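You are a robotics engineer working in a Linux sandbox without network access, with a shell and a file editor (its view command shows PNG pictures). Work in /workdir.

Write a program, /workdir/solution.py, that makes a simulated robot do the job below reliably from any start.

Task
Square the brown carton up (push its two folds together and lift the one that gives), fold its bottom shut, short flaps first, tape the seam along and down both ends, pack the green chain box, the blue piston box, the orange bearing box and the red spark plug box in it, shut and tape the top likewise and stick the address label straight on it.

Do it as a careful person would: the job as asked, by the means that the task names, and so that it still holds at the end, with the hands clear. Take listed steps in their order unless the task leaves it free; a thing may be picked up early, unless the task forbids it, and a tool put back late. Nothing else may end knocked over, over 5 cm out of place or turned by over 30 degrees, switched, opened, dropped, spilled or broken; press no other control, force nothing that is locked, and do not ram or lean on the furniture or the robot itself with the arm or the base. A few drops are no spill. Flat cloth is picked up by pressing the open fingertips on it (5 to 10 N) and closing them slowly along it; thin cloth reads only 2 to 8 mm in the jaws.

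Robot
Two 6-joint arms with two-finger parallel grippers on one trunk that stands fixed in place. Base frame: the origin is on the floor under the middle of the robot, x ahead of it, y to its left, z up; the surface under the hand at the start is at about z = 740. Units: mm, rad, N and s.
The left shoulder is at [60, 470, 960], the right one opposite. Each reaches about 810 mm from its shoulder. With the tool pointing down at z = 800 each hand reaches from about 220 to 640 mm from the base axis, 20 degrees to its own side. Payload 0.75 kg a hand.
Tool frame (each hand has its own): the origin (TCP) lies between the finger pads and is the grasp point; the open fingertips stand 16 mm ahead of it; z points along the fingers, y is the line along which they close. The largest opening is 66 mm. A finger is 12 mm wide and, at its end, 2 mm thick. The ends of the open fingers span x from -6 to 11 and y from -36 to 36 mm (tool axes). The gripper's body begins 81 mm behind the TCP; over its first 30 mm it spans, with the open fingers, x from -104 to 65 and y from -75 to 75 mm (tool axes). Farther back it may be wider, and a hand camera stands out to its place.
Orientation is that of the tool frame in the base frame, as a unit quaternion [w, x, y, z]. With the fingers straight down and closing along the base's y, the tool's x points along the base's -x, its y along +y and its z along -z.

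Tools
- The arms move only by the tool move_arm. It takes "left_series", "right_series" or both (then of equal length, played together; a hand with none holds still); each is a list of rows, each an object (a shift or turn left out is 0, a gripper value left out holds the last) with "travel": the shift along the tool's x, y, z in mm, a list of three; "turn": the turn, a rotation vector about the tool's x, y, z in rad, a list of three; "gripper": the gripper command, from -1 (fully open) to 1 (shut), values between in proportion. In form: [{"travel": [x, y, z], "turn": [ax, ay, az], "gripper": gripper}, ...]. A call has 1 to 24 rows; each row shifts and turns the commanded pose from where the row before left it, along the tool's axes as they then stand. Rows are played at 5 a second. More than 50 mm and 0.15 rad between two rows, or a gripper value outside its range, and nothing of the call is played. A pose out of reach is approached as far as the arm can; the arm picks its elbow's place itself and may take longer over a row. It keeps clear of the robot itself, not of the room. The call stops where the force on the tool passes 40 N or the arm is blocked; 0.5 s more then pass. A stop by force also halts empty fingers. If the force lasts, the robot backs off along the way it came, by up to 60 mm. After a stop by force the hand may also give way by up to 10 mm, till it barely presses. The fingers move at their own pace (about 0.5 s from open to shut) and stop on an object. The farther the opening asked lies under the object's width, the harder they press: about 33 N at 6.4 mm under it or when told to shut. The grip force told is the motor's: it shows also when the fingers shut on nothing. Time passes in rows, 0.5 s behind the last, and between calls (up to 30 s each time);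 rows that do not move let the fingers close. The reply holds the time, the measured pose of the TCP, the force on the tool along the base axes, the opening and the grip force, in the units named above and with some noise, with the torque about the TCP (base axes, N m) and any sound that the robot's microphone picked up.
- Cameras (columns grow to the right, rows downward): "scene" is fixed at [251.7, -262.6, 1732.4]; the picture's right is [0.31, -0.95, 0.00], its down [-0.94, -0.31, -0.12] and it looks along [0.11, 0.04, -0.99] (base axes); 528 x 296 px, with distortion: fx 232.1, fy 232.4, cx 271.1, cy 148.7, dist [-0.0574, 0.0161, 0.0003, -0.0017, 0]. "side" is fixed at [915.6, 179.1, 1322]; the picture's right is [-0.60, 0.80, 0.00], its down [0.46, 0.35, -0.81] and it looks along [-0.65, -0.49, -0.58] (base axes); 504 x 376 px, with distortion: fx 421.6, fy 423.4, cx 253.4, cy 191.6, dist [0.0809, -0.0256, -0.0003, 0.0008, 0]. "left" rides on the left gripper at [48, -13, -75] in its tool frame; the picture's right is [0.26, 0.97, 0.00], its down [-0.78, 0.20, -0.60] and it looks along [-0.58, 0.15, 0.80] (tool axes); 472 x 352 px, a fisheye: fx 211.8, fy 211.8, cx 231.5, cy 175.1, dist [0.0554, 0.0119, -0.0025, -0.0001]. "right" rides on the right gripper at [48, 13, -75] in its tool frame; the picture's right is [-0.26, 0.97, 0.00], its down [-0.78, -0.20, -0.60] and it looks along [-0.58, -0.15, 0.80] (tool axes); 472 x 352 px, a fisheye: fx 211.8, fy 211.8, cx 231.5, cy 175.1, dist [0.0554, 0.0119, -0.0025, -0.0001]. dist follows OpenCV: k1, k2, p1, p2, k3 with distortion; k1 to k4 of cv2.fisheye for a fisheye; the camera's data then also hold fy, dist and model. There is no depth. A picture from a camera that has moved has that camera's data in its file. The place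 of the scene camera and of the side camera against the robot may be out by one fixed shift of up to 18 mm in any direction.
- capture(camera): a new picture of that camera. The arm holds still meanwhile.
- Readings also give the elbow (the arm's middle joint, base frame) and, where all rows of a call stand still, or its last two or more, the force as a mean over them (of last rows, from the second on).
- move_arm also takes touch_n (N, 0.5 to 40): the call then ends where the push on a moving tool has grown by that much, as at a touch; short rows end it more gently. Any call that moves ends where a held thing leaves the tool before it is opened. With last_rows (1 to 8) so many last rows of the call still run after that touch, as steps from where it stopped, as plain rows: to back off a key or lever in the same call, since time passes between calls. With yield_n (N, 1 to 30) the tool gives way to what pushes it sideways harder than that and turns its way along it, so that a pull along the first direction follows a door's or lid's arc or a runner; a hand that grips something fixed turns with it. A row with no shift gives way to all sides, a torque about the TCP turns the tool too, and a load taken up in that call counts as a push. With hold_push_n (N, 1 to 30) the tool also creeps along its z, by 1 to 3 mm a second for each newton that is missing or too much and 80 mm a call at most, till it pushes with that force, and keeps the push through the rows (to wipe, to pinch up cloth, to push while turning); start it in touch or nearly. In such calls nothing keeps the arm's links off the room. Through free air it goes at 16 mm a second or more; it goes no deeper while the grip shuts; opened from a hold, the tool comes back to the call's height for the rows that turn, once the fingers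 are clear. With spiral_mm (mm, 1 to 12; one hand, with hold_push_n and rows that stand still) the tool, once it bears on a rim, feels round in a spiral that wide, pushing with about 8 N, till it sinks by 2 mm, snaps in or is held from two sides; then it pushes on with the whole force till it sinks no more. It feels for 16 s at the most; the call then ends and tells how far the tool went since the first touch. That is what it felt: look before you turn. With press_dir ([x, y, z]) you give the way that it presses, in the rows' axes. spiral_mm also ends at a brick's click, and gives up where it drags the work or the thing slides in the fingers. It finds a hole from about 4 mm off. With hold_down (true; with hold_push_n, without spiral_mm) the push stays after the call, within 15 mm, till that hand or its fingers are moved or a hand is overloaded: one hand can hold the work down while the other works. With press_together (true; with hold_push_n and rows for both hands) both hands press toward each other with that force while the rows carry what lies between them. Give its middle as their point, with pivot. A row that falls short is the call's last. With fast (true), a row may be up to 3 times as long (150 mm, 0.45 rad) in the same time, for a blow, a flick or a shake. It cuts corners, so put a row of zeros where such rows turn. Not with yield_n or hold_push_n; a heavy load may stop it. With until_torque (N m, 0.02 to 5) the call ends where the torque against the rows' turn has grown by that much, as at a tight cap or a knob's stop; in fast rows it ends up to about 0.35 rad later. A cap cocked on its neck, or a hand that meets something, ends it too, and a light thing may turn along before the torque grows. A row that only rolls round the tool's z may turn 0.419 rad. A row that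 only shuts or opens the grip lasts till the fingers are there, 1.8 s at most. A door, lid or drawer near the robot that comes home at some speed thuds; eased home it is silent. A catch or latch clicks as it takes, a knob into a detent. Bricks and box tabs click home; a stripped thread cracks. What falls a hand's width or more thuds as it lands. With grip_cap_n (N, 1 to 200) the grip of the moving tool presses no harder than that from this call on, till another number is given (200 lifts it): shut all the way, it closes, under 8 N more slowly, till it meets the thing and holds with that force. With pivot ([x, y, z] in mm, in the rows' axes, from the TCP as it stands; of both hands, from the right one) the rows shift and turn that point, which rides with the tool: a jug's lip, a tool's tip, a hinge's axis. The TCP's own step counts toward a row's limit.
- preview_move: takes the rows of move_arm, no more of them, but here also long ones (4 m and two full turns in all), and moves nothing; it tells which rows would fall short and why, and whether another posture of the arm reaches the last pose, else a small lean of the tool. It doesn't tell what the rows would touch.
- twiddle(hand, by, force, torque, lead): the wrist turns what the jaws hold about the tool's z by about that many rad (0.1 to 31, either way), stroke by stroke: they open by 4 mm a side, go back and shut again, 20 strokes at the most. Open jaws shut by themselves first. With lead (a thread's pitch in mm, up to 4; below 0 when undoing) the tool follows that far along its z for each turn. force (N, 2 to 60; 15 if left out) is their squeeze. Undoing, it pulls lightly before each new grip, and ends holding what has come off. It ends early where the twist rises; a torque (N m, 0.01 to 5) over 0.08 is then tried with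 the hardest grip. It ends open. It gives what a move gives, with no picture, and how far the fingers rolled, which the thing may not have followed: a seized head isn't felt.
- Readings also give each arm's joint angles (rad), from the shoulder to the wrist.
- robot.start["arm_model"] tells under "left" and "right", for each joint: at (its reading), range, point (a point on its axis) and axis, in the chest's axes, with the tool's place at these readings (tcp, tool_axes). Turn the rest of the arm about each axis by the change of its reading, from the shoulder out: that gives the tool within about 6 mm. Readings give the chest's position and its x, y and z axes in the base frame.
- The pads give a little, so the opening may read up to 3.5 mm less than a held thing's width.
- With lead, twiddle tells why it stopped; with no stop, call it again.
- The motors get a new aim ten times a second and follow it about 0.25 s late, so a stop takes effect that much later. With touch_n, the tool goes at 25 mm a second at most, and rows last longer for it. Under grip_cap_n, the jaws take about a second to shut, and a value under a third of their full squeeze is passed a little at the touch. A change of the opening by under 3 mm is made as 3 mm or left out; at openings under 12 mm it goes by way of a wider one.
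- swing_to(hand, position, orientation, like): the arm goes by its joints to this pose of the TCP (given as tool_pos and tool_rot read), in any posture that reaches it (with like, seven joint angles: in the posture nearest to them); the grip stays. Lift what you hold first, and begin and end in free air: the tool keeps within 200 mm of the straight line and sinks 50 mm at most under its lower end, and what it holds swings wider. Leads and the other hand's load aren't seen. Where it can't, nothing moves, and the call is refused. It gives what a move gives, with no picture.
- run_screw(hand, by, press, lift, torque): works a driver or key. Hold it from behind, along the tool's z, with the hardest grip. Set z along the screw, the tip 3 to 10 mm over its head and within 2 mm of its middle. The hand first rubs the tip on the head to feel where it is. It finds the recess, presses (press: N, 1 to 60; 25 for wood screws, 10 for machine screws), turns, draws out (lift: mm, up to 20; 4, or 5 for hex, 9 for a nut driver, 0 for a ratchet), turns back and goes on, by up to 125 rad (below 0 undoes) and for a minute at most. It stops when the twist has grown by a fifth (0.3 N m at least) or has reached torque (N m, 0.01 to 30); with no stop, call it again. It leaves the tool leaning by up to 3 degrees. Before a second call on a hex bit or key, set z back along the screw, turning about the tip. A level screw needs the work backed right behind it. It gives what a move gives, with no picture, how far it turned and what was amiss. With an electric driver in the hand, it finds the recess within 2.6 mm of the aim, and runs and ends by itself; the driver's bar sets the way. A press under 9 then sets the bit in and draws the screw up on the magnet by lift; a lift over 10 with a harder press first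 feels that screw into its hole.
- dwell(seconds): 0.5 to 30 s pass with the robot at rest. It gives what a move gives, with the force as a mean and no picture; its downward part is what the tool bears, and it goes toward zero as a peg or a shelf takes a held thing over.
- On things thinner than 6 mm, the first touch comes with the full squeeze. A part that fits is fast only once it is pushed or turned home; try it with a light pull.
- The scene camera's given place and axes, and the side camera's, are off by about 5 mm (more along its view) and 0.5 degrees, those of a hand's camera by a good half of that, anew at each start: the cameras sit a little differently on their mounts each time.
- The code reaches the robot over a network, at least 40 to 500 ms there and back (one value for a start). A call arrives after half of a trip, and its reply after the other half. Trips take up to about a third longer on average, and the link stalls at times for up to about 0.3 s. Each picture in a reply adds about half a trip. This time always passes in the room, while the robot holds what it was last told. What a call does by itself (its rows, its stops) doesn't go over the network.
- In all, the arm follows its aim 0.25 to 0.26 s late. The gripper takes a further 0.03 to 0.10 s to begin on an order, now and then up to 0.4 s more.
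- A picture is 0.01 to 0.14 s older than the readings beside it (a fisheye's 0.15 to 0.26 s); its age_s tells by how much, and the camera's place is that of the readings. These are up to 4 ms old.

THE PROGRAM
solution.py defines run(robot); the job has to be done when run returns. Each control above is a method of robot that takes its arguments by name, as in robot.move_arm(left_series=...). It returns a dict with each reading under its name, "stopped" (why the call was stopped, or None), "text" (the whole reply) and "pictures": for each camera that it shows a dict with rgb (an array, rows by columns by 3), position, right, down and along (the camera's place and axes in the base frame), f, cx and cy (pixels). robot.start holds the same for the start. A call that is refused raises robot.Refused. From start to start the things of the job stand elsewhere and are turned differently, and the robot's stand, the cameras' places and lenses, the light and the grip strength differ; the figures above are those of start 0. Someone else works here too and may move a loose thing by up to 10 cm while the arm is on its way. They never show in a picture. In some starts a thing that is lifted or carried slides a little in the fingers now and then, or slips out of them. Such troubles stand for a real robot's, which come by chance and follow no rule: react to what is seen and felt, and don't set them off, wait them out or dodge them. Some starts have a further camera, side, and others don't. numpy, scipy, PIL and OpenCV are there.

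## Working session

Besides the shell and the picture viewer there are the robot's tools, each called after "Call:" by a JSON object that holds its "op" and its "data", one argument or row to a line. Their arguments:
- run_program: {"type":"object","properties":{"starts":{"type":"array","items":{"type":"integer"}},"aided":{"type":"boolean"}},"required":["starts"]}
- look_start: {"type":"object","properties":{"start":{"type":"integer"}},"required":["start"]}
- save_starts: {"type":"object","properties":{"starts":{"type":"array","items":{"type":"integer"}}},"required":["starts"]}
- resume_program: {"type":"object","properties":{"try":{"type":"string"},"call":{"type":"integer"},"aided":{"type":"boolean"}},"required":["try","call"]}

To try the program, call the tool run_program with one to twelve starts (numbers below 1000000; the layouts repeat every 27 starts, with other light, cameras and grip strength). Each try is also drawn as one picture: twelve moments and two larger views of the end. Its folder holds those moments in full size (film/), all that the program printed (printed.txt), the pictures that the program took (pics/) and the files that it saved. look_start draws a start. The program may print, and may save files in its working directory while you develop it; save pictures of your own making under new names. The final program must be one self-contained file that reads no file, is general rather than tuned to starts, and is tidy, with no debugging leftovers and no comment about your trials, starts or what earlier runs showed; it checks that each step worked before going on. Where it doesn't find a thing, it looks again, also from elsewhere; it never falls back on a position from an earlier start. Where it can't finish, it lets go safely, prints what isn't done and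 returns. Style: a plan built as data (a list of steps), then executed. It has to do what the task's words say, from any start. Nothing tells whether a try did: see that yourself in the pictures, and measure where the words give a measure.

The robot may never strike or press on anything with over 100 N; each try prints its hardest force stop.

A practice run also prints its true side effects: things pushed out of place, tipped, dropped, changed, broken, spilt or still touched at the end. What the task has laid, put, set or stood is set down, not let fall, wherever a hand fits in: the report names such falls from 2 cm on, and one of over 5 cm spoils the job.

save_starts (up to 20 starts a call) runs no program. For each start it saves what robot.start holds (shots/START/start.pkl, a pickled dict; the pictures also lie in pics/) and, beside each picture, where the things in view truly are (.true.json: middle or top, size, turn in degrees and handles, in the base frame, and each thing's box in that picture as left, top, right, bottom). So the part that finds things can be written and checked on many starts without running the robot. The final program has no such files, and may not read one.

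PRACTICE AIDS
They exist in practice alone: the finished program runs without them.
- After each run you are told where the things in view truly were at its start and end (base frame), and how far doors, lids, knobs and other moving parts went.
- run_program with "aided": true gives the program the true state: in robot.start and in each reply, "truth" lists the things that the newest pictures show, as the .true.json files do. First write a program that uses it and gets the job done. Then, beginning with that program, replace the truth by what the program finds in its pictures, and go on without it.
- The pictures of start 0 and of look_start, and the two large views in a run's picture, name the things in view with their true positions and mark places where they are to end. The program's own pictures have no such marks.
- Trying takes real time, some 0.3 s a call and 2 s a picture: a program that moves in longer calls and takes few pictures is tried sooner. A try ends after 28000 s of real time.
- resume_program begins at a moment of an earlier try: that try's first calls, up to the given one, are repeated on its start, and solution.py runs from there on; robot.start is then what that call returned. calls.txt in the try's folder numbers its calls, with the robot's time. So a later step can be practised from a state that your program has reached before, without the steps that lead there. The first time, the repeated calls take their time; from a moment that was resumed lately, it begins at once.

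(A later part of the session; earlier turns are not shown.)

```bash
cd /workdir; dev/s 45 "cols=5,cam=['side'],s=1.6,crop=(230,40,430,240)"
```

```text
/workdir/runs/038_start19
   pic0  BB:90 BT:-1 BW:90 FB:90 LB:90 LT:0 LW:89 RB:90 | carton [345, -175, 861] y-39.0 t90 | inside [390, -119, 906] y-39.0 tNone | gun [385, -123, 1075] y-40.0 t90
#154 302s/161 move L tip [328 -63 941] e[ 1 -2  0] F[  5 -12  -3] w50.4 heard: rip
   pic1  BB:90 BT:0 BW:90 FB:90 LB:90 LT:0 LW:89 RB:90 | carton [345, -172, 861] y-39.0 t90 | inside [391, -117, 906] y-39.0 tNone | gun [383, -120, 1074] y-40.0 t90
#156 305s/167 move L tip [387  43 942] e[ 1 -1  1] F[  5 -10  -2] w0.0
#157 311s/182 swing L tip [443   3 927] e[ 1 -1  2] F[-10  11  -2] w0.0
#158 317s/194 swing L tip [471 -49 945] e[2 0 3] F[-12  12  -1] w0.0
#159 319s/199 swing L tip [478 -61 961] e[ 1 -1  3] F[-17  14  -2] w0.0
#160 321s/204 move L tip [ 445 -102  917] e[ 0 -3  3] F[ 2 -1  4] w0.0
#161 323s/207 move L tip [ 445 -103  916] e[ 0 -4  1] F[ 9 -8 18] w0.0
   pic2  BB:90 BT:0 BW:90 FB:90 LB:90 LW:89 RB:90 RW:89 | carton [345, -172, 861] y-39.0 t90 | inside [391, -117, 906] y-39.0 tNone | gun [382, -120, 1074] y-40.0 t90
#163 330s/222 move R tip [ 241   29 1081] e[0 1 0] F[  0 -14  -4] w22.2 heard: rip, rip, rip
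#164 331s/226 move R tip [ 225   43 1071] e[ 0  2 -2] F[  1 -19  -5] w22.2
   pic3  BB:90 BT:0 BW:90 FB:90 LB:90 LW:89 RB:90 RW:89 | carton [345, -172, 861] y-39.0 t90 | inside [391, -117, 906] y-39.0 tNone | gun [255, -5, 1051] y-41.0 t88
#166 334s/231 move R tip [ 226   45 1069] e[ 7 -1 -3] F[  0 -18  -5] w22.2
#167 335s/235 move R tip [ 230   44 1069] e[14 -4  2] F[  0 -17  -6] w21.9
#168 336s/238 move R tip [ 232   43 1068] e[18 -6  6] F[-1  4  4] w21.9
   pic4  BB:90 BT:0 BW:90 FB:90 LB:90 LW:89 RB:90 RW:89 | carton [345, -172, 861] y-39.0 t90 | inside [391, -117, 906] y-39.0 tNone | gun [262, -5, 1049] y-42.0 t89
#170 339s/245 move R tip [ 236   44 1049] e[21 -5 13] F[-1 12 10] w23.7 heard: rip
#171 341s/250 move R tip [ 238   43 1026] e[23 -6 20] F[-1  6 10] w28.8
   pic5  BB:90 BT:0 BW:90 FB:90 LB:90 LW:89 RB:90 RW:89 | carton [345, -173, 861] y-39.0 t90 | inside [390, -118, 906] y-39.0 tNone | gun [269, -11, 1025] y-47.0 t69
#173 343s/256 move R tip [ 270   15 1051] e[ 29 -13  22] F[ 0 11 10] w30.9
   pic6  BB:90 BT:0 BW:90 FB:90 LB:90 LW:89 RB:90 RW:89 | carton [345, -173, 861] y-39.0 t90 | inside [390, -118, 906] y-39.0 tNone | gun [299, -40, 1042] y-49.0 t68
#175 346s/262 move R tip [ 297   -8 1073] e[ 30 -16  27] F[ 1  9 12] w33.3
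   pic7  BB:90 BT:0 BW:90 FB:90 LB:90 LW:89 RB:90 RW:89 | carton [345, -173, 861] y-39.0 t90 | inside [390, -118, 906] y-39.0 tNone | gun [322, -65, 1054] y-52.0 t68
#177 348s/269 move R tip [ 323  -31 1075] e[ 31 -18  22] F[ 4  9 11] w29.7 heard: snap
   pic8  BB:90 BT:-2 BW:90 FB:90 LB:90 LW:89 RB:90 RW:89 | carton [342, -176, 861] y-39.0 t90 | inside [388, -120, 906] y-39.0 tNone | gun [331, -102, 1054] y-72.0 t60
#179 352s/279 move R tip [ 230   36 1040] e[-1  0 -1] F[ -1 -14  -8] w18.6
   pic9  BB:90 BT:1 BW:90 FB:90 LB:90 LW:89 RB:90 RW:89 | carton [346, -172, 861] y-39.0 t90 | inside [392, -116, 906] y-39.0 tNone | gun [230, -27, 999] y-66.0 t76
#181 355s/287 move R tip [ 216   48 1092] e[0 0 1] F[  0 -17 -11] w18.6
   pic10  BB:90 BT:1 BW:90 FB:90 LB:90 LW:89 RB:90 RW:89 | carton [346, -172, 861] y-39.0 t90 | inside [391, -116, 906] y-39.0 tNone | gun [216, -14, 1051] y-66.0 t76
01:05:00
```

View /workdir/v/a.png

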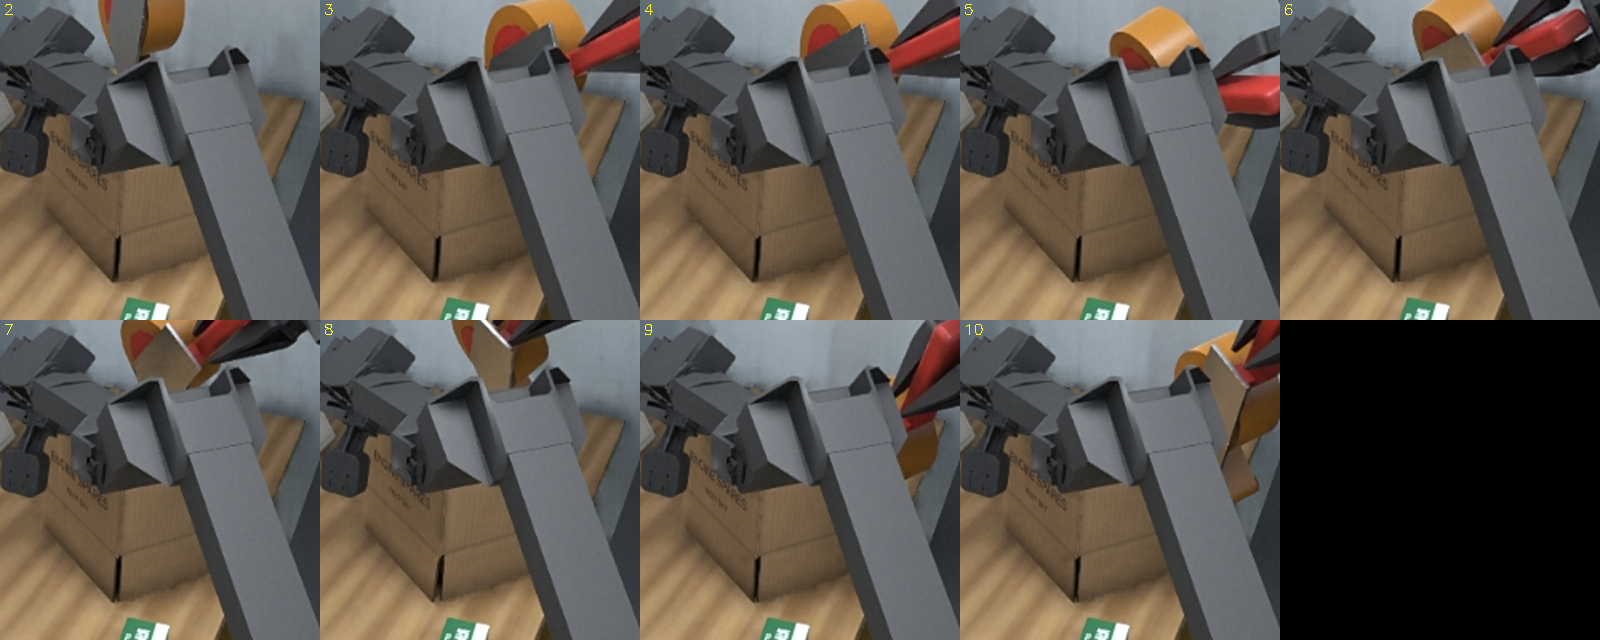

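```bash
cd /workdir; ls runs/038_start19/film; python3 -c "
from PIL import Image
import glob
for f in sorted(glob.glob('runs/038_start19/film/*'))[-3:]+['runs/038_start19/film.png']: print(f,Image.open(f).size)"
```

```text
00_226s.png
01_239s.png
02_252s.png
03_266s.png
04_280s.png
05_298s.png
06_300s.png
07_303s.png
08_319s.png
09_336s.png
10_355s.png
11_356s.png
runs/038_start19/film/09_336s.png (640, 400)
runs/038_start19/film/10_355s.png (640, 400)
runs/038_start19/film/11_356s.png (640, 400)
runs/038_start19/film.png (1280, 1000)
```

View /workdir/runs/038_start19/film.png

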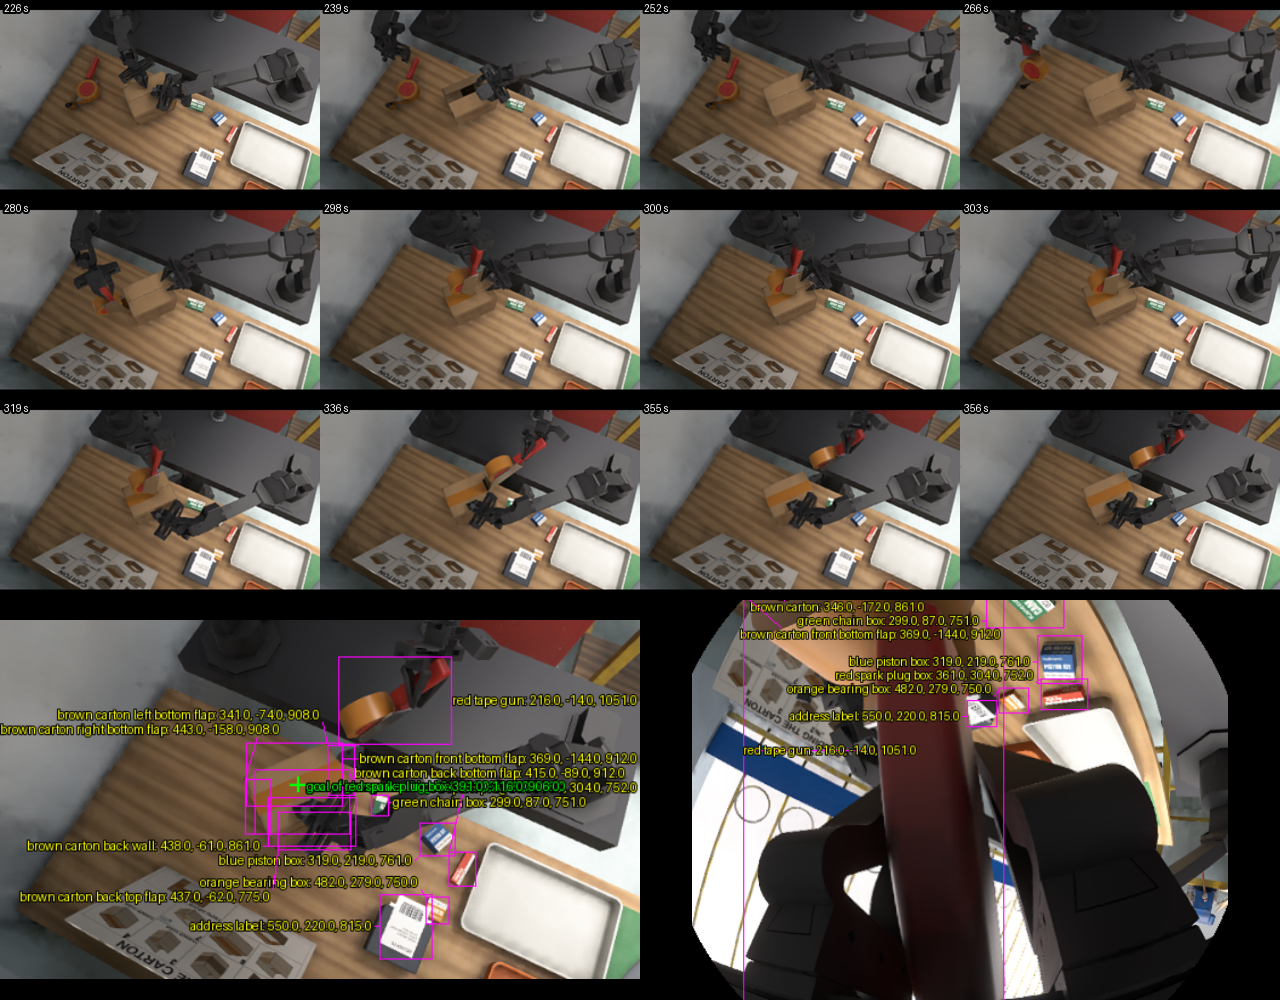

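```bash
cd /workdir; ls; ls dev; wc -l dev/*.py solution.py
```

```text
dev
pics
runs
shots
solution.py
start0
v
__pycache__
bot.py
cal.pkl
cal.py
dry.py
give.py
ident.py
ident2.py
l
lib.py
s
truecam.pkl
truecam.py
util.py
vis.py
  149 dev/bot.py
   12 dev/cal.py
   32 dev/dry.py
    8 dev/give.py
   41 dev/ident.py
   29 dev/ident2.py
  168 dev/lib.py
   50 dev/truecam.py
   32 dev/util.py
   33 dev/vis.py
   18 solution.py
  572 total
```

```bash
cd /workdir; cat dev/lib.py; cat dev/bot.py
```

```text
import numpy as np, cv2, pickle, os
from scipy.spatial.transform import Rotation as Rot
X,Y,Z=np.eye(3)
SIDE={'right':1,'left':-1}
def unit(v):
    v=np.asarray(v,float); return v/np.linalg.norm(v)
def rot(axis,a): return Rot.from_rotvec(unit(axis)*a).as_matrix()
def rv(R): return Rot.from_matrix(R).as_rotvec()
def quat(R):
    x,y,z,w=Rot.from_matrix(R).as_quat(); return [float(w),float(x),float(y),float(z)]
def unquat(q): return Rot.from_quat([q[1],q[2],q[3],q[0]]).as_matrix()
def pose(p,R=np.eye(3)):
    T=np.eye(4); T[:3,:3]=R; T[:3,3]=p; return T
def inv(T): return pose(-T[:3,:3].T@T[:3,3],T[:3,:3].T)
def frame(z,x=None,y=None):
    z=unit(z)
    if x is None: x=np.cross(y,z)
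    x=np.asarray(x,float); x=unit(x-z*(x@z))
    return np.column_stack([x,np.cross(z,x),z])
def shift(T,d):
    T=T.copy(); T[:3,3]+=d; return T
def between(A,B,t): return pose(A[:3,3]*(1-t)+B[:3,3]*t, A[:3,:3]@Rot.from_rotvec(rv(A[:3,:3].T@B[:3,:3])*t).as_matrix())
def rx(a): c,s=np.cos(a),np.sin(a); return np.array([[1,0,0],[0,c,-s],[0,s,c]])
def ry(a): c,s=np.cos(a),np.sin(a); return np.array([[c,0,s],[0,1,0],[-s,0,c]])
def rz(a): c,s=np.cos(a),np.sin(a); return np.array([[c,-s,0],[s,c,0],[0,0,1]])
LO=np.array([-3.054,-1.815,0.035,-3.054,-1.8326,-3.054]); HI=np.array([3.054,1.2217,3.1067,3.054,2.199,3.054])
FLANGE=np.array([[0,0,1.],[0,1,0],[-1,0,0]])
def chain(hand,q):
    s=SIDE[hand]; S=np.array([60,-470*s,960.])
    R1=rz(s*q[0]); R2=R1@ry(q[1]); E=S+R2@[60,0,300.]
    R3=R2@ry(q[2]-np.pi/2); W=E+R3@[300.,0,0]
    R4=R3@rx(s*q[3]); R5=R4@ry(q[4]); R6=R5@rx(s*q[5])
    T=pose(W+R6@[200.,0,0],R6@FLANGE)
    axes=[s*Z,R1[:,1],R1[:,1],s*R3[:,0],R4[:,1],s*R5[:,0]]
    return T,[S,S,E,W,W,W],axes
def fk(hand,q): return chain(hand,q)[0]
def jac(hand,q):
    T,pts,axes=chain(hand,q)
    return np.array([np.r_[np.cross(a,T[:3,3]-p),a] for p,a in zip(pts,axes)]).T
def ik(hand,T):
    s=SIDE[hand]; w=T[:3,3]-200*T[:3,2]-[60,-470*s,960.]
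    a=np.arctan2(w[1],w[0]); r=np.hypot(w[0],w[1]); d=np.linalg.norm(w); L=np.hypot(60,300)
    if d>=L+300: return []
    up=np.arctan2(w[2],r)+np.arccos(np.clip((L*L+d*d-9e4)/(2*L*d),-1,1))
    fo=np.arctan2(w[2],r)-np.arccos(np.clip((9e4+d*d-L*L)/(600*d),-1,1))
    q2=np.arctan2(300,60)-up; q3=np.pi/2-q2-fo
    M=(rz(a)@ry(-fo)).T@T[:3,:3]@FLANGE.T
    out=[]
    for sg in (1,-1):
        b=sg*np.arccos(np.clip(M[0,0],-1,1))
        q=np.array([s*a,q2,q3,s*np.arctan2(sg*M[1,0],-sg*M[2,0]),b,s*np.arctan2(sg*M[0,1],sg*M[0,2])])
        if np.all(q>=LO) and np.all(q<=HI): out.append(q)
    return out
def camT(hand):
    s=SIDE[hand]
    C=np.column_stack([[-0.2588*s,0.9659,0],[-0.7755,-0.2078*s,-0.5962],[-0.5759,-0.1543*s,0.8028]])
    return pose([48,13*s,-75.],Rot.from_matrix(C).as_matrix())
def lookpose(hand,campos,target,up):
    a=unit(np.array(target,float)-campos); d=-np.array(up,float); d=unit(d-a*(d@a))
    return pose(campos,np.column_stack([np.cross(d,a),d,a]))@inv(camT(hand))
class Cam:
    def __init__(s,p,T=None):
        s.rgb=p.get('rgb'); s.fish=p.get('model')=='fisheye'
        s.T=pose(p['position'],Rot.from_matrix(np.column_stack([p['right'],p['down'],p['along']])).as_matrix()) if T is None else T
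        s.f=np.array([p['f'],p.get('fy',p['f'])]); s.c=np.array([p['cx'],p['cy']]); s.k=np.array(p['dist'],float)
    def proj(s,P,T=None):
        T=s.T if T is None else T
        Q=(np.asarray(P,float)-T[:3,3])@T[:3,:3]; k=s.k
        if s.fish:
            r=np.hypot(Q[...,0],Q[...,1])+1e-9; t=np.arctan2(r,Q[...,2]); t2=t*t
            d=t*(1+t2*(k[0]+t2*(k[1]+t2*(k[2]+t2*k[3]))))/r
            return Q[...,:2]*d[...,None]*s.f+s.c
        x=Q[...,0]/Q[...,2]; y=Q[...,1]/Q[...,2]; r2=x*x+y*y; g=1+r2*(k[0]+r2*(k[1]+r2*k[4]))
        return np.stack([x*g+2*k[2]*x*y+k[3]*(r2+2*x*x),y*g+k[2]*(r2+2*y*y)+2*k[3]*x*y],-1)*s.f+s.c
    def rays(s,uv):
        m=(np.asarray(uv,float)-s.c)/s.f; k=s.k
        if s.fish:
            d=np.hypot(m[...,0],m[...,1])+1e-9; t=d.copy()
            for _ in range(12):
                t2=t*t; t=d/(1+t2*(k[0]+t2*(k[1]+t2*(k[2]+t2*k[3]))))
            Q=np.concatenate([m*(np.sin(t)/d)[...,None],np.cos(t)[...,None]],-1)
        else:
            x,y=m[...,0],m[...,1]
            for _ in range(12):
                r2=x*x+y*y; g=1+r2*(k[0]+r2*(k[1]+r2*k[4]))
                x,y=(m[...,0]-2*k[2]*x*y-k[3]*(r2+2*x*x))/g,(m[...,1]-k[2]*(r2+2*y*y)-2*k[3]*x*y)/g
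            Q=np.stack([x,y,np.ones_like(x)],-1); Q/=np.linalg.norm(Q,axis=-1,keepdims=True)
        return Q@s.T[:3,:3].T
    def at(s,uv,z):
        d=s.rays(uv); return s.T[:3,3]+d*((z-s.T[2,3])/d[...,2])[...,None]
    def ortho(s,x0,x1,y0,y1,z,res=1.):
        xs=np.arange(x1,x0,-res); ys=np.arange(y1,y0,-res)
        P=np.stack(np.broadcast_arrays(xs[:,None],ys[None,:],float(z)),-1)
        uv=s.proj(P).astype(np.float32)
        return cv2.remap(s.rgb,uv[...,0],uv[...,1],cv2.INTER_CUBIC)
class Bot:
    def __init__(s,robot):
        s.robot=robot; s.T={}; s.q={}; s.F={}; s.M={}; s.w={}; s.gf={}; s.hist=[]; s.pics=[]; s.truth={}
        s.logf=open('log.txt','w')
        s.take(robot.start); s.cmd={h:s.T[h].copy() for h in SIDE}
    def log(s,*a):
        print(*[np.round(x,2) if isinstance(x,(np.ndarray,float)) else x for x in a],file=s.logf,flush=True)
    def take(s,r):
        s.r=r
        if 'left_tool_pos' in r:
            s.clock=r['clock']
            for h in SIDE:
                s.T[h]=pose(r[h+'_tool_pos'],unquat(r[h+'_tool_rot'])); s.q[h]=np.delete(np.array(r[h+'_joint angles']),2)
                s.F[h]=np.array(r.get(h+'_mean force',r[h+'_wrist_force'])); s.M[h]=np.array(r[h+'_ft_torque']); s.w[h]=r[h+'_grip_width']; s.gf[h]=r[h+'_finger_force']
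        if r.get('truth'):
            t=r['truth']; t=t['things'] if isinstance(t,dict) else t
            s.truth.update({x['name']:x for x in t}); s.fresh={x['name']:x for x in t}
        return r
    def note(s,what,hands):
        r=s.r; extra=[l for l in r['text'].split('\n') if not any(k in l for k in ['_tool_','_wrist_force','_ft_torque','_grip_width','_finger_force','_joint angles','_elbow','chest ','clock','joints allow','_mean force'])]
        s.log('%.1f'%s.clock,what,*extra)
        for h in hands:
            s.log('    ',h,s.T[h][:3,3],'err',s.T[h][:3,3]-s.cmd[h][:3,3],'rot',np.degrees(rv(s.T[h][:3,:3]@s.cmd[h][:3,:3].T)).round(1),'F',s.F[h],'w',s.w[h],s.gf[h])
            s.hist.append((h,what,s.cmd[h].copy(),s.T[h].copy(),s.q[h].copy(),s.F[h].copy(),s.M[h].copy(),r['stopped']))
    def swing(s,h,T,like=None):
        kw={} if like is None else dict(like=np.insert(like,2,0).tolist())
        s.take(s.robot.swing_to(hand=h,position=T[:3,3].tolist(),orientation=quat(T[:3,:3]),**kw))
        s.cmd[h]=T.copy(); s.note('swing',[h])
    def move(s,left=None,right=None,grip=None,step=40.,turn=0.14,hold=0,**kw):
        ways={h:(w if isinstance(w,list) else [w]) for h,w in (('left',left),('right',right)) if w is not None}
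        grip=grip or {}
        for h in grip: ways.setdefault(h,[s.cmd[h]]*max([1]+[len(w) for w in ways.values()]))
        seq={h:[s.cmd[h]] for h in ways}
        for k in range(len(next(iter(ways.values())))):
            A={h:seq[h][-1] for h in ways}
            n=max(max(np.linalg.norm(ways[h][k][:3,3]-A[h][:3,3])/step,np.linalg.norm(rv(A[h][:3,:3].T@ways[h][k][:3,:3]))/turn) for h in ways)
            n=max(1,int(np.ceil(n-1e-6)))
            for h in ways: seq[h]+=[between(A[h],ways[h][k],(i+1)/n) for i in range(n)]
        for h in ways: seq[h]+=[seq[h][-1]]*hold
        N=len(seq[h])-1
        for i in range(0,N,24):
            j=min(N,i+24); args={}
            for h in ways:
                rows=[]
                for k in range(i,j):
                    D=inv(seq[h][k])@seq[h][k+1]; row=dict(travel=D[:3,3].round(4).tolist(),turn=rv(D[:3,:3]).round(6).tolist())
                    if h in grip: row['gripper']=float(grip[h])
                    rows.append(row)
                args[h+'_series']=rows
            off={h:s.cmd[h]@inv(s.T[h]) for h in ways}
            r=s.take(s.robot.move_arm(**args,**kw))
            for h in ways: s.cmd[h]=seq[h][j]
            s.note('move',list(ways))
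            if r['stopped']:
                s.log('STOPPED',r['stopped'])
                for h in ways: s.cmd[h]=off[h]@s.T[h]
                break
        return r
    def goto(s,n=2,**kw):
        s.move(**kw)
        for _ in range(n):
            s.move(**{h:pose(s.cmd[h][:3,3]+kw[h][:3,3]-s.T[h][:3,3],kw[h][:3,:3]@s.T[h][:3,:3].T@s.cmd[h][:3,:3]) for h in SIDE if h in kw})
    def grip(s,h,g,**kw): return s.move(grip={h:g},hold=1,**kw)
    def cap(s,c,name=''):
        r=s.take(s.robot.capture(camera=c)); p=r['pictures'][c]
        s.pics.append(dict(cam=c,name=name,pic=p,T={h:s.T[h].copy() for h in SIDE},q=dict(s.q),w=dict(s.w),truth=getattr(s,'fresh',None),clock=s.clock))
        return Cam(p)
    def state(s):
        t=s.fresh
        s.log('  TRUTH',*['%s:%s'%(k[13:].replace(' flap','').replace(' ','_'),v['now']) for k,v in sorted(t.items()) if 'now' in v])
        for k in ('brown carton','brown carton inside','red tape gun','address label'):
            if k in t: s.log('     ',k,{a:b for a,b in t[k].items() if a not in ('name','box')})
    def dump(s): pickle.dump(dict(hist=s.hist,pics=s.pics),open('dump.pkl','wb'))
from vis import *
D=np.radians
import time; T0=time.time()
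FRICTION=np.array([5.0,11.5,10.0,4.0,2.5,5.0])/1000
GIVE=np.array([13.0,4.0,3.7,12.0,4.5,12.0])/1000
def sag(hand,q):
    T,pts,ax=chain(hand,q)
    lift=lambda j,V: np.cross(ax[j],V)[2]/1e6
    up,fore,tool=pts[2]-pts[1],pts[3]-pts[2],100*T[:3,2]-12*T[:3,0]
    return np.array([0,lift(1,44*up+44*fore+33*tool),lift(2,30*fore+30*tool),lift(3,70*tool),lift(4,56*tool),lift(5,60*tool)])
def tip(p,z,x=None,y=None):
    R=frame(z,x,y); return pose(np.array(p,float)-16*R[:,2],R)
def margin(h,path,q,off=0):
    m=9
    for A,B in zip(path,path[1:]+path[-1:]):
        n=1+int(max(np.linalg.norm(A[:3,3]-B[:3,3])/30,np.linalg.norm(rv(A[:3,:3].T@B[:3,:3]))/0.1))
        for t in np.arange(n)/n:
            S=ik(h,between(A,B,t))
            if not S: return -1
            p=min(S,key=lambda p:np.abs(p-q).max())
            if np.abs(p-q).max()>0.6: return -0.5
            q=p; m=min(m,(q-off-LO).min(),(HI-q+off).min(),abs(q[4]))
    return m
def best(h,path,off=0):
    return max([(-2,None)]+[(margin(h,path,q,off)-0.001*abs(q[3]),q) for q in ik(h,path[0]) if q[4]>0],key=lambda e:e[0])
class Unreachable(Exception): pass
class Bot2(Bot):
    def __init__(s,robot,start=None,resume=None):
        s.offs={h:np.zeros(6) for h in SIDE}
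        if start is not None:
            C=pickle.load(open('/workdir/dev/cal.pkl','rb')); s.offs={h:C[start,h][:6] for h in SIDE}
        Bot.__init__(s,robot)
        s.sign={h:np.zeros(6) for h in SIDE}; s.aim={h:s.q[h]+s.offs[h] for h in SIDE}; s.push={h:np.zeros(3) for h in SIDE}
        s.qc={h:s.q[h].copy() for h in SIDE}; s.states=[]; s.ncall=0; s.rec=[]
        if resume:
            st=[x for x in pickle.load(open('/workdir/runs/%s/dump.pkl'%resume[0],'rb'))['states'] if x['n']<=resume[1]][-1]
            for k in ('cmd','sign','aim','push','qc','truth','mem'): setattr(s,k,st[k])
            s.ncall=resume[1]
        else: s.mem={}
    def take(s,r):
        s.ncall=getattr(s,'ncall',0)+1
        return Bot.take(s,r)
    def keep(s):
        import copy
        s.states.append(copy.deepcopy(dict(n=s.ncall,**{k:getattr(s,k) for k in ('cmd','sign','aim','push','qc','truth','mem')})))
    def dump(s): pickle.dump(dict(hist=s.hist,pics=s.pics,states=s.states,rec=s.rec),open('dump.pkl','wb'))
    def at(s,h): return fk(h,s.q[h]+s.offs[h])
    def goal(s,h): return fk(h,s.aim[h])
    def solve(s,h,T,near):
        S=ik(h,T)
        if not S: raise Unreachable('%s %s'%(h,T[:3,3].round()))
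        return min(S,key=lambda q:np.abs(q-near).max())
    def order(s,h,q,sign,push):
        r=q-s.offs[h]
        R=fk(h,r)[:3,:3]; w,com,nose=s.mem.get('load'+h,(0,np.zeros(3),np.zeros(3)))
        W=np.r_[push+w*Z,np.cross(R@nose,push)+np.cross(R@com,w*Z)]
        return r+sag(h,r)+FRICTION*sign+GIVE*(jac(h,r).T@W)/1000
    def report(s,what,hands):
        r=s.r; extra=[l for l in r['text'].split('\n') if not any(k in l for k in ['_tool_','_wrist_force','_ft_torque','_grip_width','_finger_force','_joint angles','_elbow','chest ','clock','joints allow','_mean force','stops so far'])]
        o=[]
        for h in hands:
            A=s.at(h); o.append('%s tip %s e%s F%s w%.1f'%(h[0].upper(),(A[:3,3]+16*A[:3,2]).round().astype(int),(A[:3,3]-s.goal(h)[:3,3]).round().astype(int),s.F[h].round().astype(int),s.w[h]))
            s.rec.append((h,what,s.qc[h].copy(),s.q[h].copy(),s.sign[h].copy(),s.push[h].copy(),s.F[h].copy(),s.M[h].copy(),s.ncall))
        s.log('#%d %.0fs/%.0f'%(s.ncall,s.clock,time.time()-T0),what,*o,*[e[:150] for e in extra]); s.keep()
    def swing(s,h,T,ahead=(),**kw):
        m,q=best(h,[T]+list(ahead),s.offs[h])
        if m<0.02: raise Unreachable('%s %s %.2f'%(h,T[:3,3].round(),m))
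        n=1+int(np.abs(q-s.aim[h]).max()/0.04)
        s.move(**{h:[fk(h,s.aim[h]+(q-s.aim[h])*(i+1)/n) for i in range(n)][::-1][::2][::-1]},step=45,turn=0.14,push={h:np.zeros(3)},name='swing',**kw)
    def move(s,left=None,right=None,grip=None,push=None,step=30.,turn=0.11,hold=0,name='move',ramp=3,**kw):
        ways={h:(w if isinstance(w,list) else [w]) for h,w in (('left',left),('right',right)) if w is not None}
        grip=grip or {}; push=push or {}
        for h in list(grip)+list(push): ways.setdefault(h,[s.goal(h)]*max([1]+[len(w) for w in ways.values()]))
        seq={h:[s.goal(h)] for h in ways}
        for k in range(len(next(iter(ways.values())))):
            A={h:seq[h][-1] for h in ways}
            n=max(max(np.linalg.norm(ways[h][k][:3,3]-A[h][:3,3])/step,np.linalg.norm(rv(A[h][:3,:3].T@ways[h][k][:3,:3]))/turn) for h in ways)
            n=max(1,int(np.ceil(n-1e-6)))
            for h in ways: seq[h]+=[between(A[h],ways[h][k],(i+1)/n) for i in range(n)]
        P={}
        for h in ways:
            q=s.aim[h]; sg=s.sign[h]; P[h]=[(q,sg,s.qc[h],s.cmd[h])]; p0=s.push[h]; s.push[h]=np.array(push.get(h,s.push[h]),float)
            for k,T in enumerate(seq[h][1:]+[seq[h][-1]]*hold):
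                f=min(1,(k+1)/min(ramp,len(seq[h])-1+hold))
                q2=s.solve(h,T,q); sg=np.clip(sg+(q2-q)/0.002,-1,1); q=q2; qc=s.order(h,q,sg,p0+(s.push[h]-p0)*f); P[h].append((q,sg,qc,fk(h,qc)))
        k=0
        while k<len(P[h])-1:
            if any(np.linalg.norm(P[g][k][3][:3,3]-P[g][k+1][3][:3,3])>48 or np.linalg.norm(rv(P[g][k][3][:3,:3].T@P[g][k+1][3][:3,:3]))>.145 for g in ways):
                for g in ways:
                    m=[(x+y)/2 for x,y in zip(P[g][k][:3],P[g][k+1][:3])]; P[g].insert(k+1,(*m,fk(g,m[2])))
            else: k+=1
        N=len(P[h])-1
        for i in range(0,N,24):
            j=min(N,i+24); args={}
            for h in ways:
                rows=[]
                for k in range(i,j):
                    d=inv(P[h][k][3])@P[h][k+1][3]; row=dict(travel=d[:3,3].round(4).tolist(),turn=rv(d[:3,:3]).round(6).tolist())
                    if h in grip: row['gripper']=float(grip[h])
                    rows.append(row)
                args[h+'_series']=rows
            r=s.take(s.robot.move_arm(**args,**kw))
            for h in ways: s.aim[h],s.sign[h],s.qc[h],s.cmd[h]=P[h][j]
            s.report(name,list(ways))
            if r['stopped'] or 'out of reach' in r['text']: raise RuntimeError('stopped')
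        return r
    def by(s,h,d,**kw): return s.move(**{h:shift(s.goal(h),d)},**kw)
    def state(s,cam='scene',name=''):
        s.cap(cam,name); t=s.fresh
        ab=lambda k:''.join(w[0] for w in k.split()[2:] if w!='flap').upper()
        o=['%s:%d'%(ab(k),v['now']) for k,v in sorted(t.items()) if 'now' in v]
        for k in ('brown carton','brown carton inside','red tape gun'):
            if k in t: o.append('| %s %s y%s t%s'%(k.split()[-1],[int(x) for x in t[k].get('centre',t[k].get('top'))],t[k].get('yaw'),t[k].get('tilt')))
        s.log('   pic%d'%(len(s.pics)-1),name,*o)
def runner(go,**kw):
    def run(robot):
        import traceback
        b=Bot2(robot,**kw)
        try: go(b)
        except Exception: b.log(traceback.format_exc()[-600:])
        b.dump()
    return run
def gunpose(t):
    c=np.array(t['centre']); h=np.array(t['handles'][0]); yaw=D(t['yaw']); tilt=D(t['tilt'])
    return c,h
ROLLER=np.array([141.5,-50.5,0])
def gunat(p,travel,psi):
    up=Z*np.cos(D(psi))+travel*np.sin(D(psi)); a=-up; c=np.cross(Z,travel); R=np.column_stack([a,np.cross(c,a),c])
    return pose(p-R@ROLLER,R)
def about(c,R): return pose(c,R)@pose(-np.asarray(c,float))
def rim(b,near=150,z=908):
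    t=b.truth['brown carton']; yaw=t['yaw']; c=np.array(t['centre']); ins=np.array(b.truth['brown carton inside']['top'])
    if os.getcwd()=='/tmp/dry' and abs(np.cos(D(yaw-near)))<.9: return pose([400,-110,z],rz(D(near)))
    u=rz(D(yaw))[:,0]; a=b.truth['brown carton left wall']['now']; p=ins+u*70*np.cos(D(a))
    if np.cos(D(yaw-near))<0: yaw+=180
    return pose([p[0],p[1],z],rz(D(yaw)))
g=lambda w:1-2*w/66
def stroke(b,K,axis,ks,force=0,swing=False,opening=60):
    W={};P={}
    for h,s in (('left',1),('right',-1)):
        o=K[:3,0]*s if axis=='t' else -K[:3,1]*s; hinge=K[:3,3]+(o*100 if axis=='t' else o*72+Z*4); W[h]=[]
        for phi,r,off,tl,tr in ks:
            a=D(phi); e=-o*np.sin(a)+Z*np.cos(a); m=o*np.cos(a)+Z*np.sin(a); tl=D(tl if s>0 else tr)
            az=rz(D(100))[:,0] if (h,axis)==('left','w') else o
            W[h].append(tip(hinge+e*r+m*off,-az*np.sin(tl)-Z*np.cos(tl),x=-az))
        P[h]=-m*force
    if swing:
        for h in ('right','left'): b.swing(h,W[h][0],W[h][1:],grip={h:g(opening if axis=='t' else 0)})
    else: b.move(**W,push=P,step=10,hold=1,ramp=5)
```

```bash
cd /workdir; cat solution.py; cat dev/dry.py; cat dev/l dev/s
```

```text
import sys; sys.path.insert(0,'/workdir/dev')
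from bot import *
def go(b):
    b.state(); K=rim(b); t=K[:3,0]; w=K[:3,1]; H=b.mem['H']
    T=lambda s,h,psi:gunat(K[:3,3]+t*s+Z*h-w*8,t,psi)@H
    b.move(left=shift(b.goal('left'),Z*25+t*15),push={'left':Z*0},step=10,hold=1); b.state()
    az=rz(D(85))[:,0]
    L=lambda d,h:tip(K[:3,3]-t*30-w*(50+d)+Z*h,-az*np.sin(D(50))-Z*np.cos(D(50)),x=-az)
    b.move(left=shift(b.goal('left'),-w*120+t*20),grip={'left':1})
    b.swing('left',L(50,50),[L(0,6)]); b.move(left=[L(0,30),L(0,6)],step=12); b.move(push={'left':-Z*15},hold=3); b.state('side')
    b.move(right=[T(60,18,30),T(100,18,50)],step=8,hold=1); b.state('side')
    for a in (30,60,90): b.move(right=T(102+12*np.sin(D(a)),6+12*np.cos(D(a)),50),push={'right':-7*(t*np.sin(D(a))+Z*np.cos(D(a)))},hold=1,ramp=1)
    b.state('side')
    b.move(right=T(114,-20,50),step=8,hold=1); b.move(right=T(114,-50,50),step=8,hold=1); b.state('side')
    for p in (38,26,15): b.move(right=T(102+max(12,25.4*np.cos(D(p))-12.5*np.sin(D(p))),-50,p),hold=2); b.state('side')
    b.move(right=T(150,-50,30),push={'right':Z*0},step=10,hold=1); b.state('side')
    b.move(right=T(170,0,30),step=10,hold=1); b.state('side')
run=runner(go,start=19,resume=('037_start19',152))
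"""kinematic dry run of solution.py (dev): python3 dev/dry.py"""
import sys,os,re,pickle; sys.path.insert(0,'/workdir/dev'); sys.path.insert(0,'/workdir')
from bot import *
import util
src=open('/workdir/solution.py').read(); m=re.search(r"resume=\('(\w+)',(\d+)\)",src); start=int(re.search(r"start=(\d+)",src).group(1))
class Fake:
    class Refused(Exception): pass
    def __init__(s):
        st=util.load(start); s.pic=st['pictures']; s.q={h:np.delete(np.array(st[h+'_joint angles']),2) for h in SIDE}; s.truth=util.truth(start); s.t=0
        if m:
            x=[x for x in pickle.load(open('/workdir/runs/%s/dump.pkl'%m.group(1),'rb'))['states'] if x['n']<=int(m.group(2))][-1]
            s.q={h:x['qc'][h].copy() for h in SIDE}; s.truth=x['truth']
        s.T={h:fk(h,s.q[h]) for h in SIDE}; s.start=s.reply()
    def reply(s,text=''):
        r=dict(clock=s.t,text=text,stopped=None,truth=list(s.truth.values()),pictures=s.pic)
        for h in SIDE: r.update({h+'_tool_pos':s.T[h][:3,3],h+'_tool_rot':quat(s.T[h][:3,:3]),h+'_joint angles':np.insert(s.q[h],2,0),h+'_wrist_force':np.zeros(3),h+'_ft_torque':np.zeros(3),h+'_grip_width':0,h+'_finger_force':0})
        return r
    def capture(s,camera): return s.reply()
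    def dwell(s,seconds): return s.reply()
    def move_arm(s,**kw):
        text=''
        for h in SIDE:
            for r in kw.get(h+'_series',[]):
                assert np.linalg.norm(r['travel'])<50 and np.linalg.norm(r['turn'])<.15,(h,r)
                s.T[h]=s.T[h]@pose(r['travel'],Rot.from_rotvec(r['turn']).as_matrix()); S=ik(h,s.T[h]); q=min(S,key=lambda q:np.abs(q-s.q[h]).max()) if S else None
                if q is None or np.abs(q-s.q[h]).max()>0.8: text='out of reach %s %s'%(h,s.q[h].round(2))
                else: s.q[h]=q
        s.t+=.2*max(len(kw.get(h+'_series',[])) for h in SIDE)+1
        return s.reply(text)
os.makedirs('/tmp/dry',exist_ok=True); os.chdir('/tmp/dry')
import solution; solution.run(Fake())
L=open('log.txt').read().split('\n'); print('\n'.join(l[:200] for l in L[-int(sys.argv[1]) if len(sys.argv)>1 else -5:]))
#!/bin/bash
d=${2:-$(ls -d /workdir/runs/* | tail -1)}; echo $d; tail -n ${1:-60} $d/log.txt | cut -c1-220; date +%T
#!/bin/bash
rm -f /workdir/v/a.png; /workdir/dev/l ${1:-40}; cd /workdir/dev; python3 -c "
from util import *
show(${2:-cam=['side']})" 2>&1 | tail -1
```

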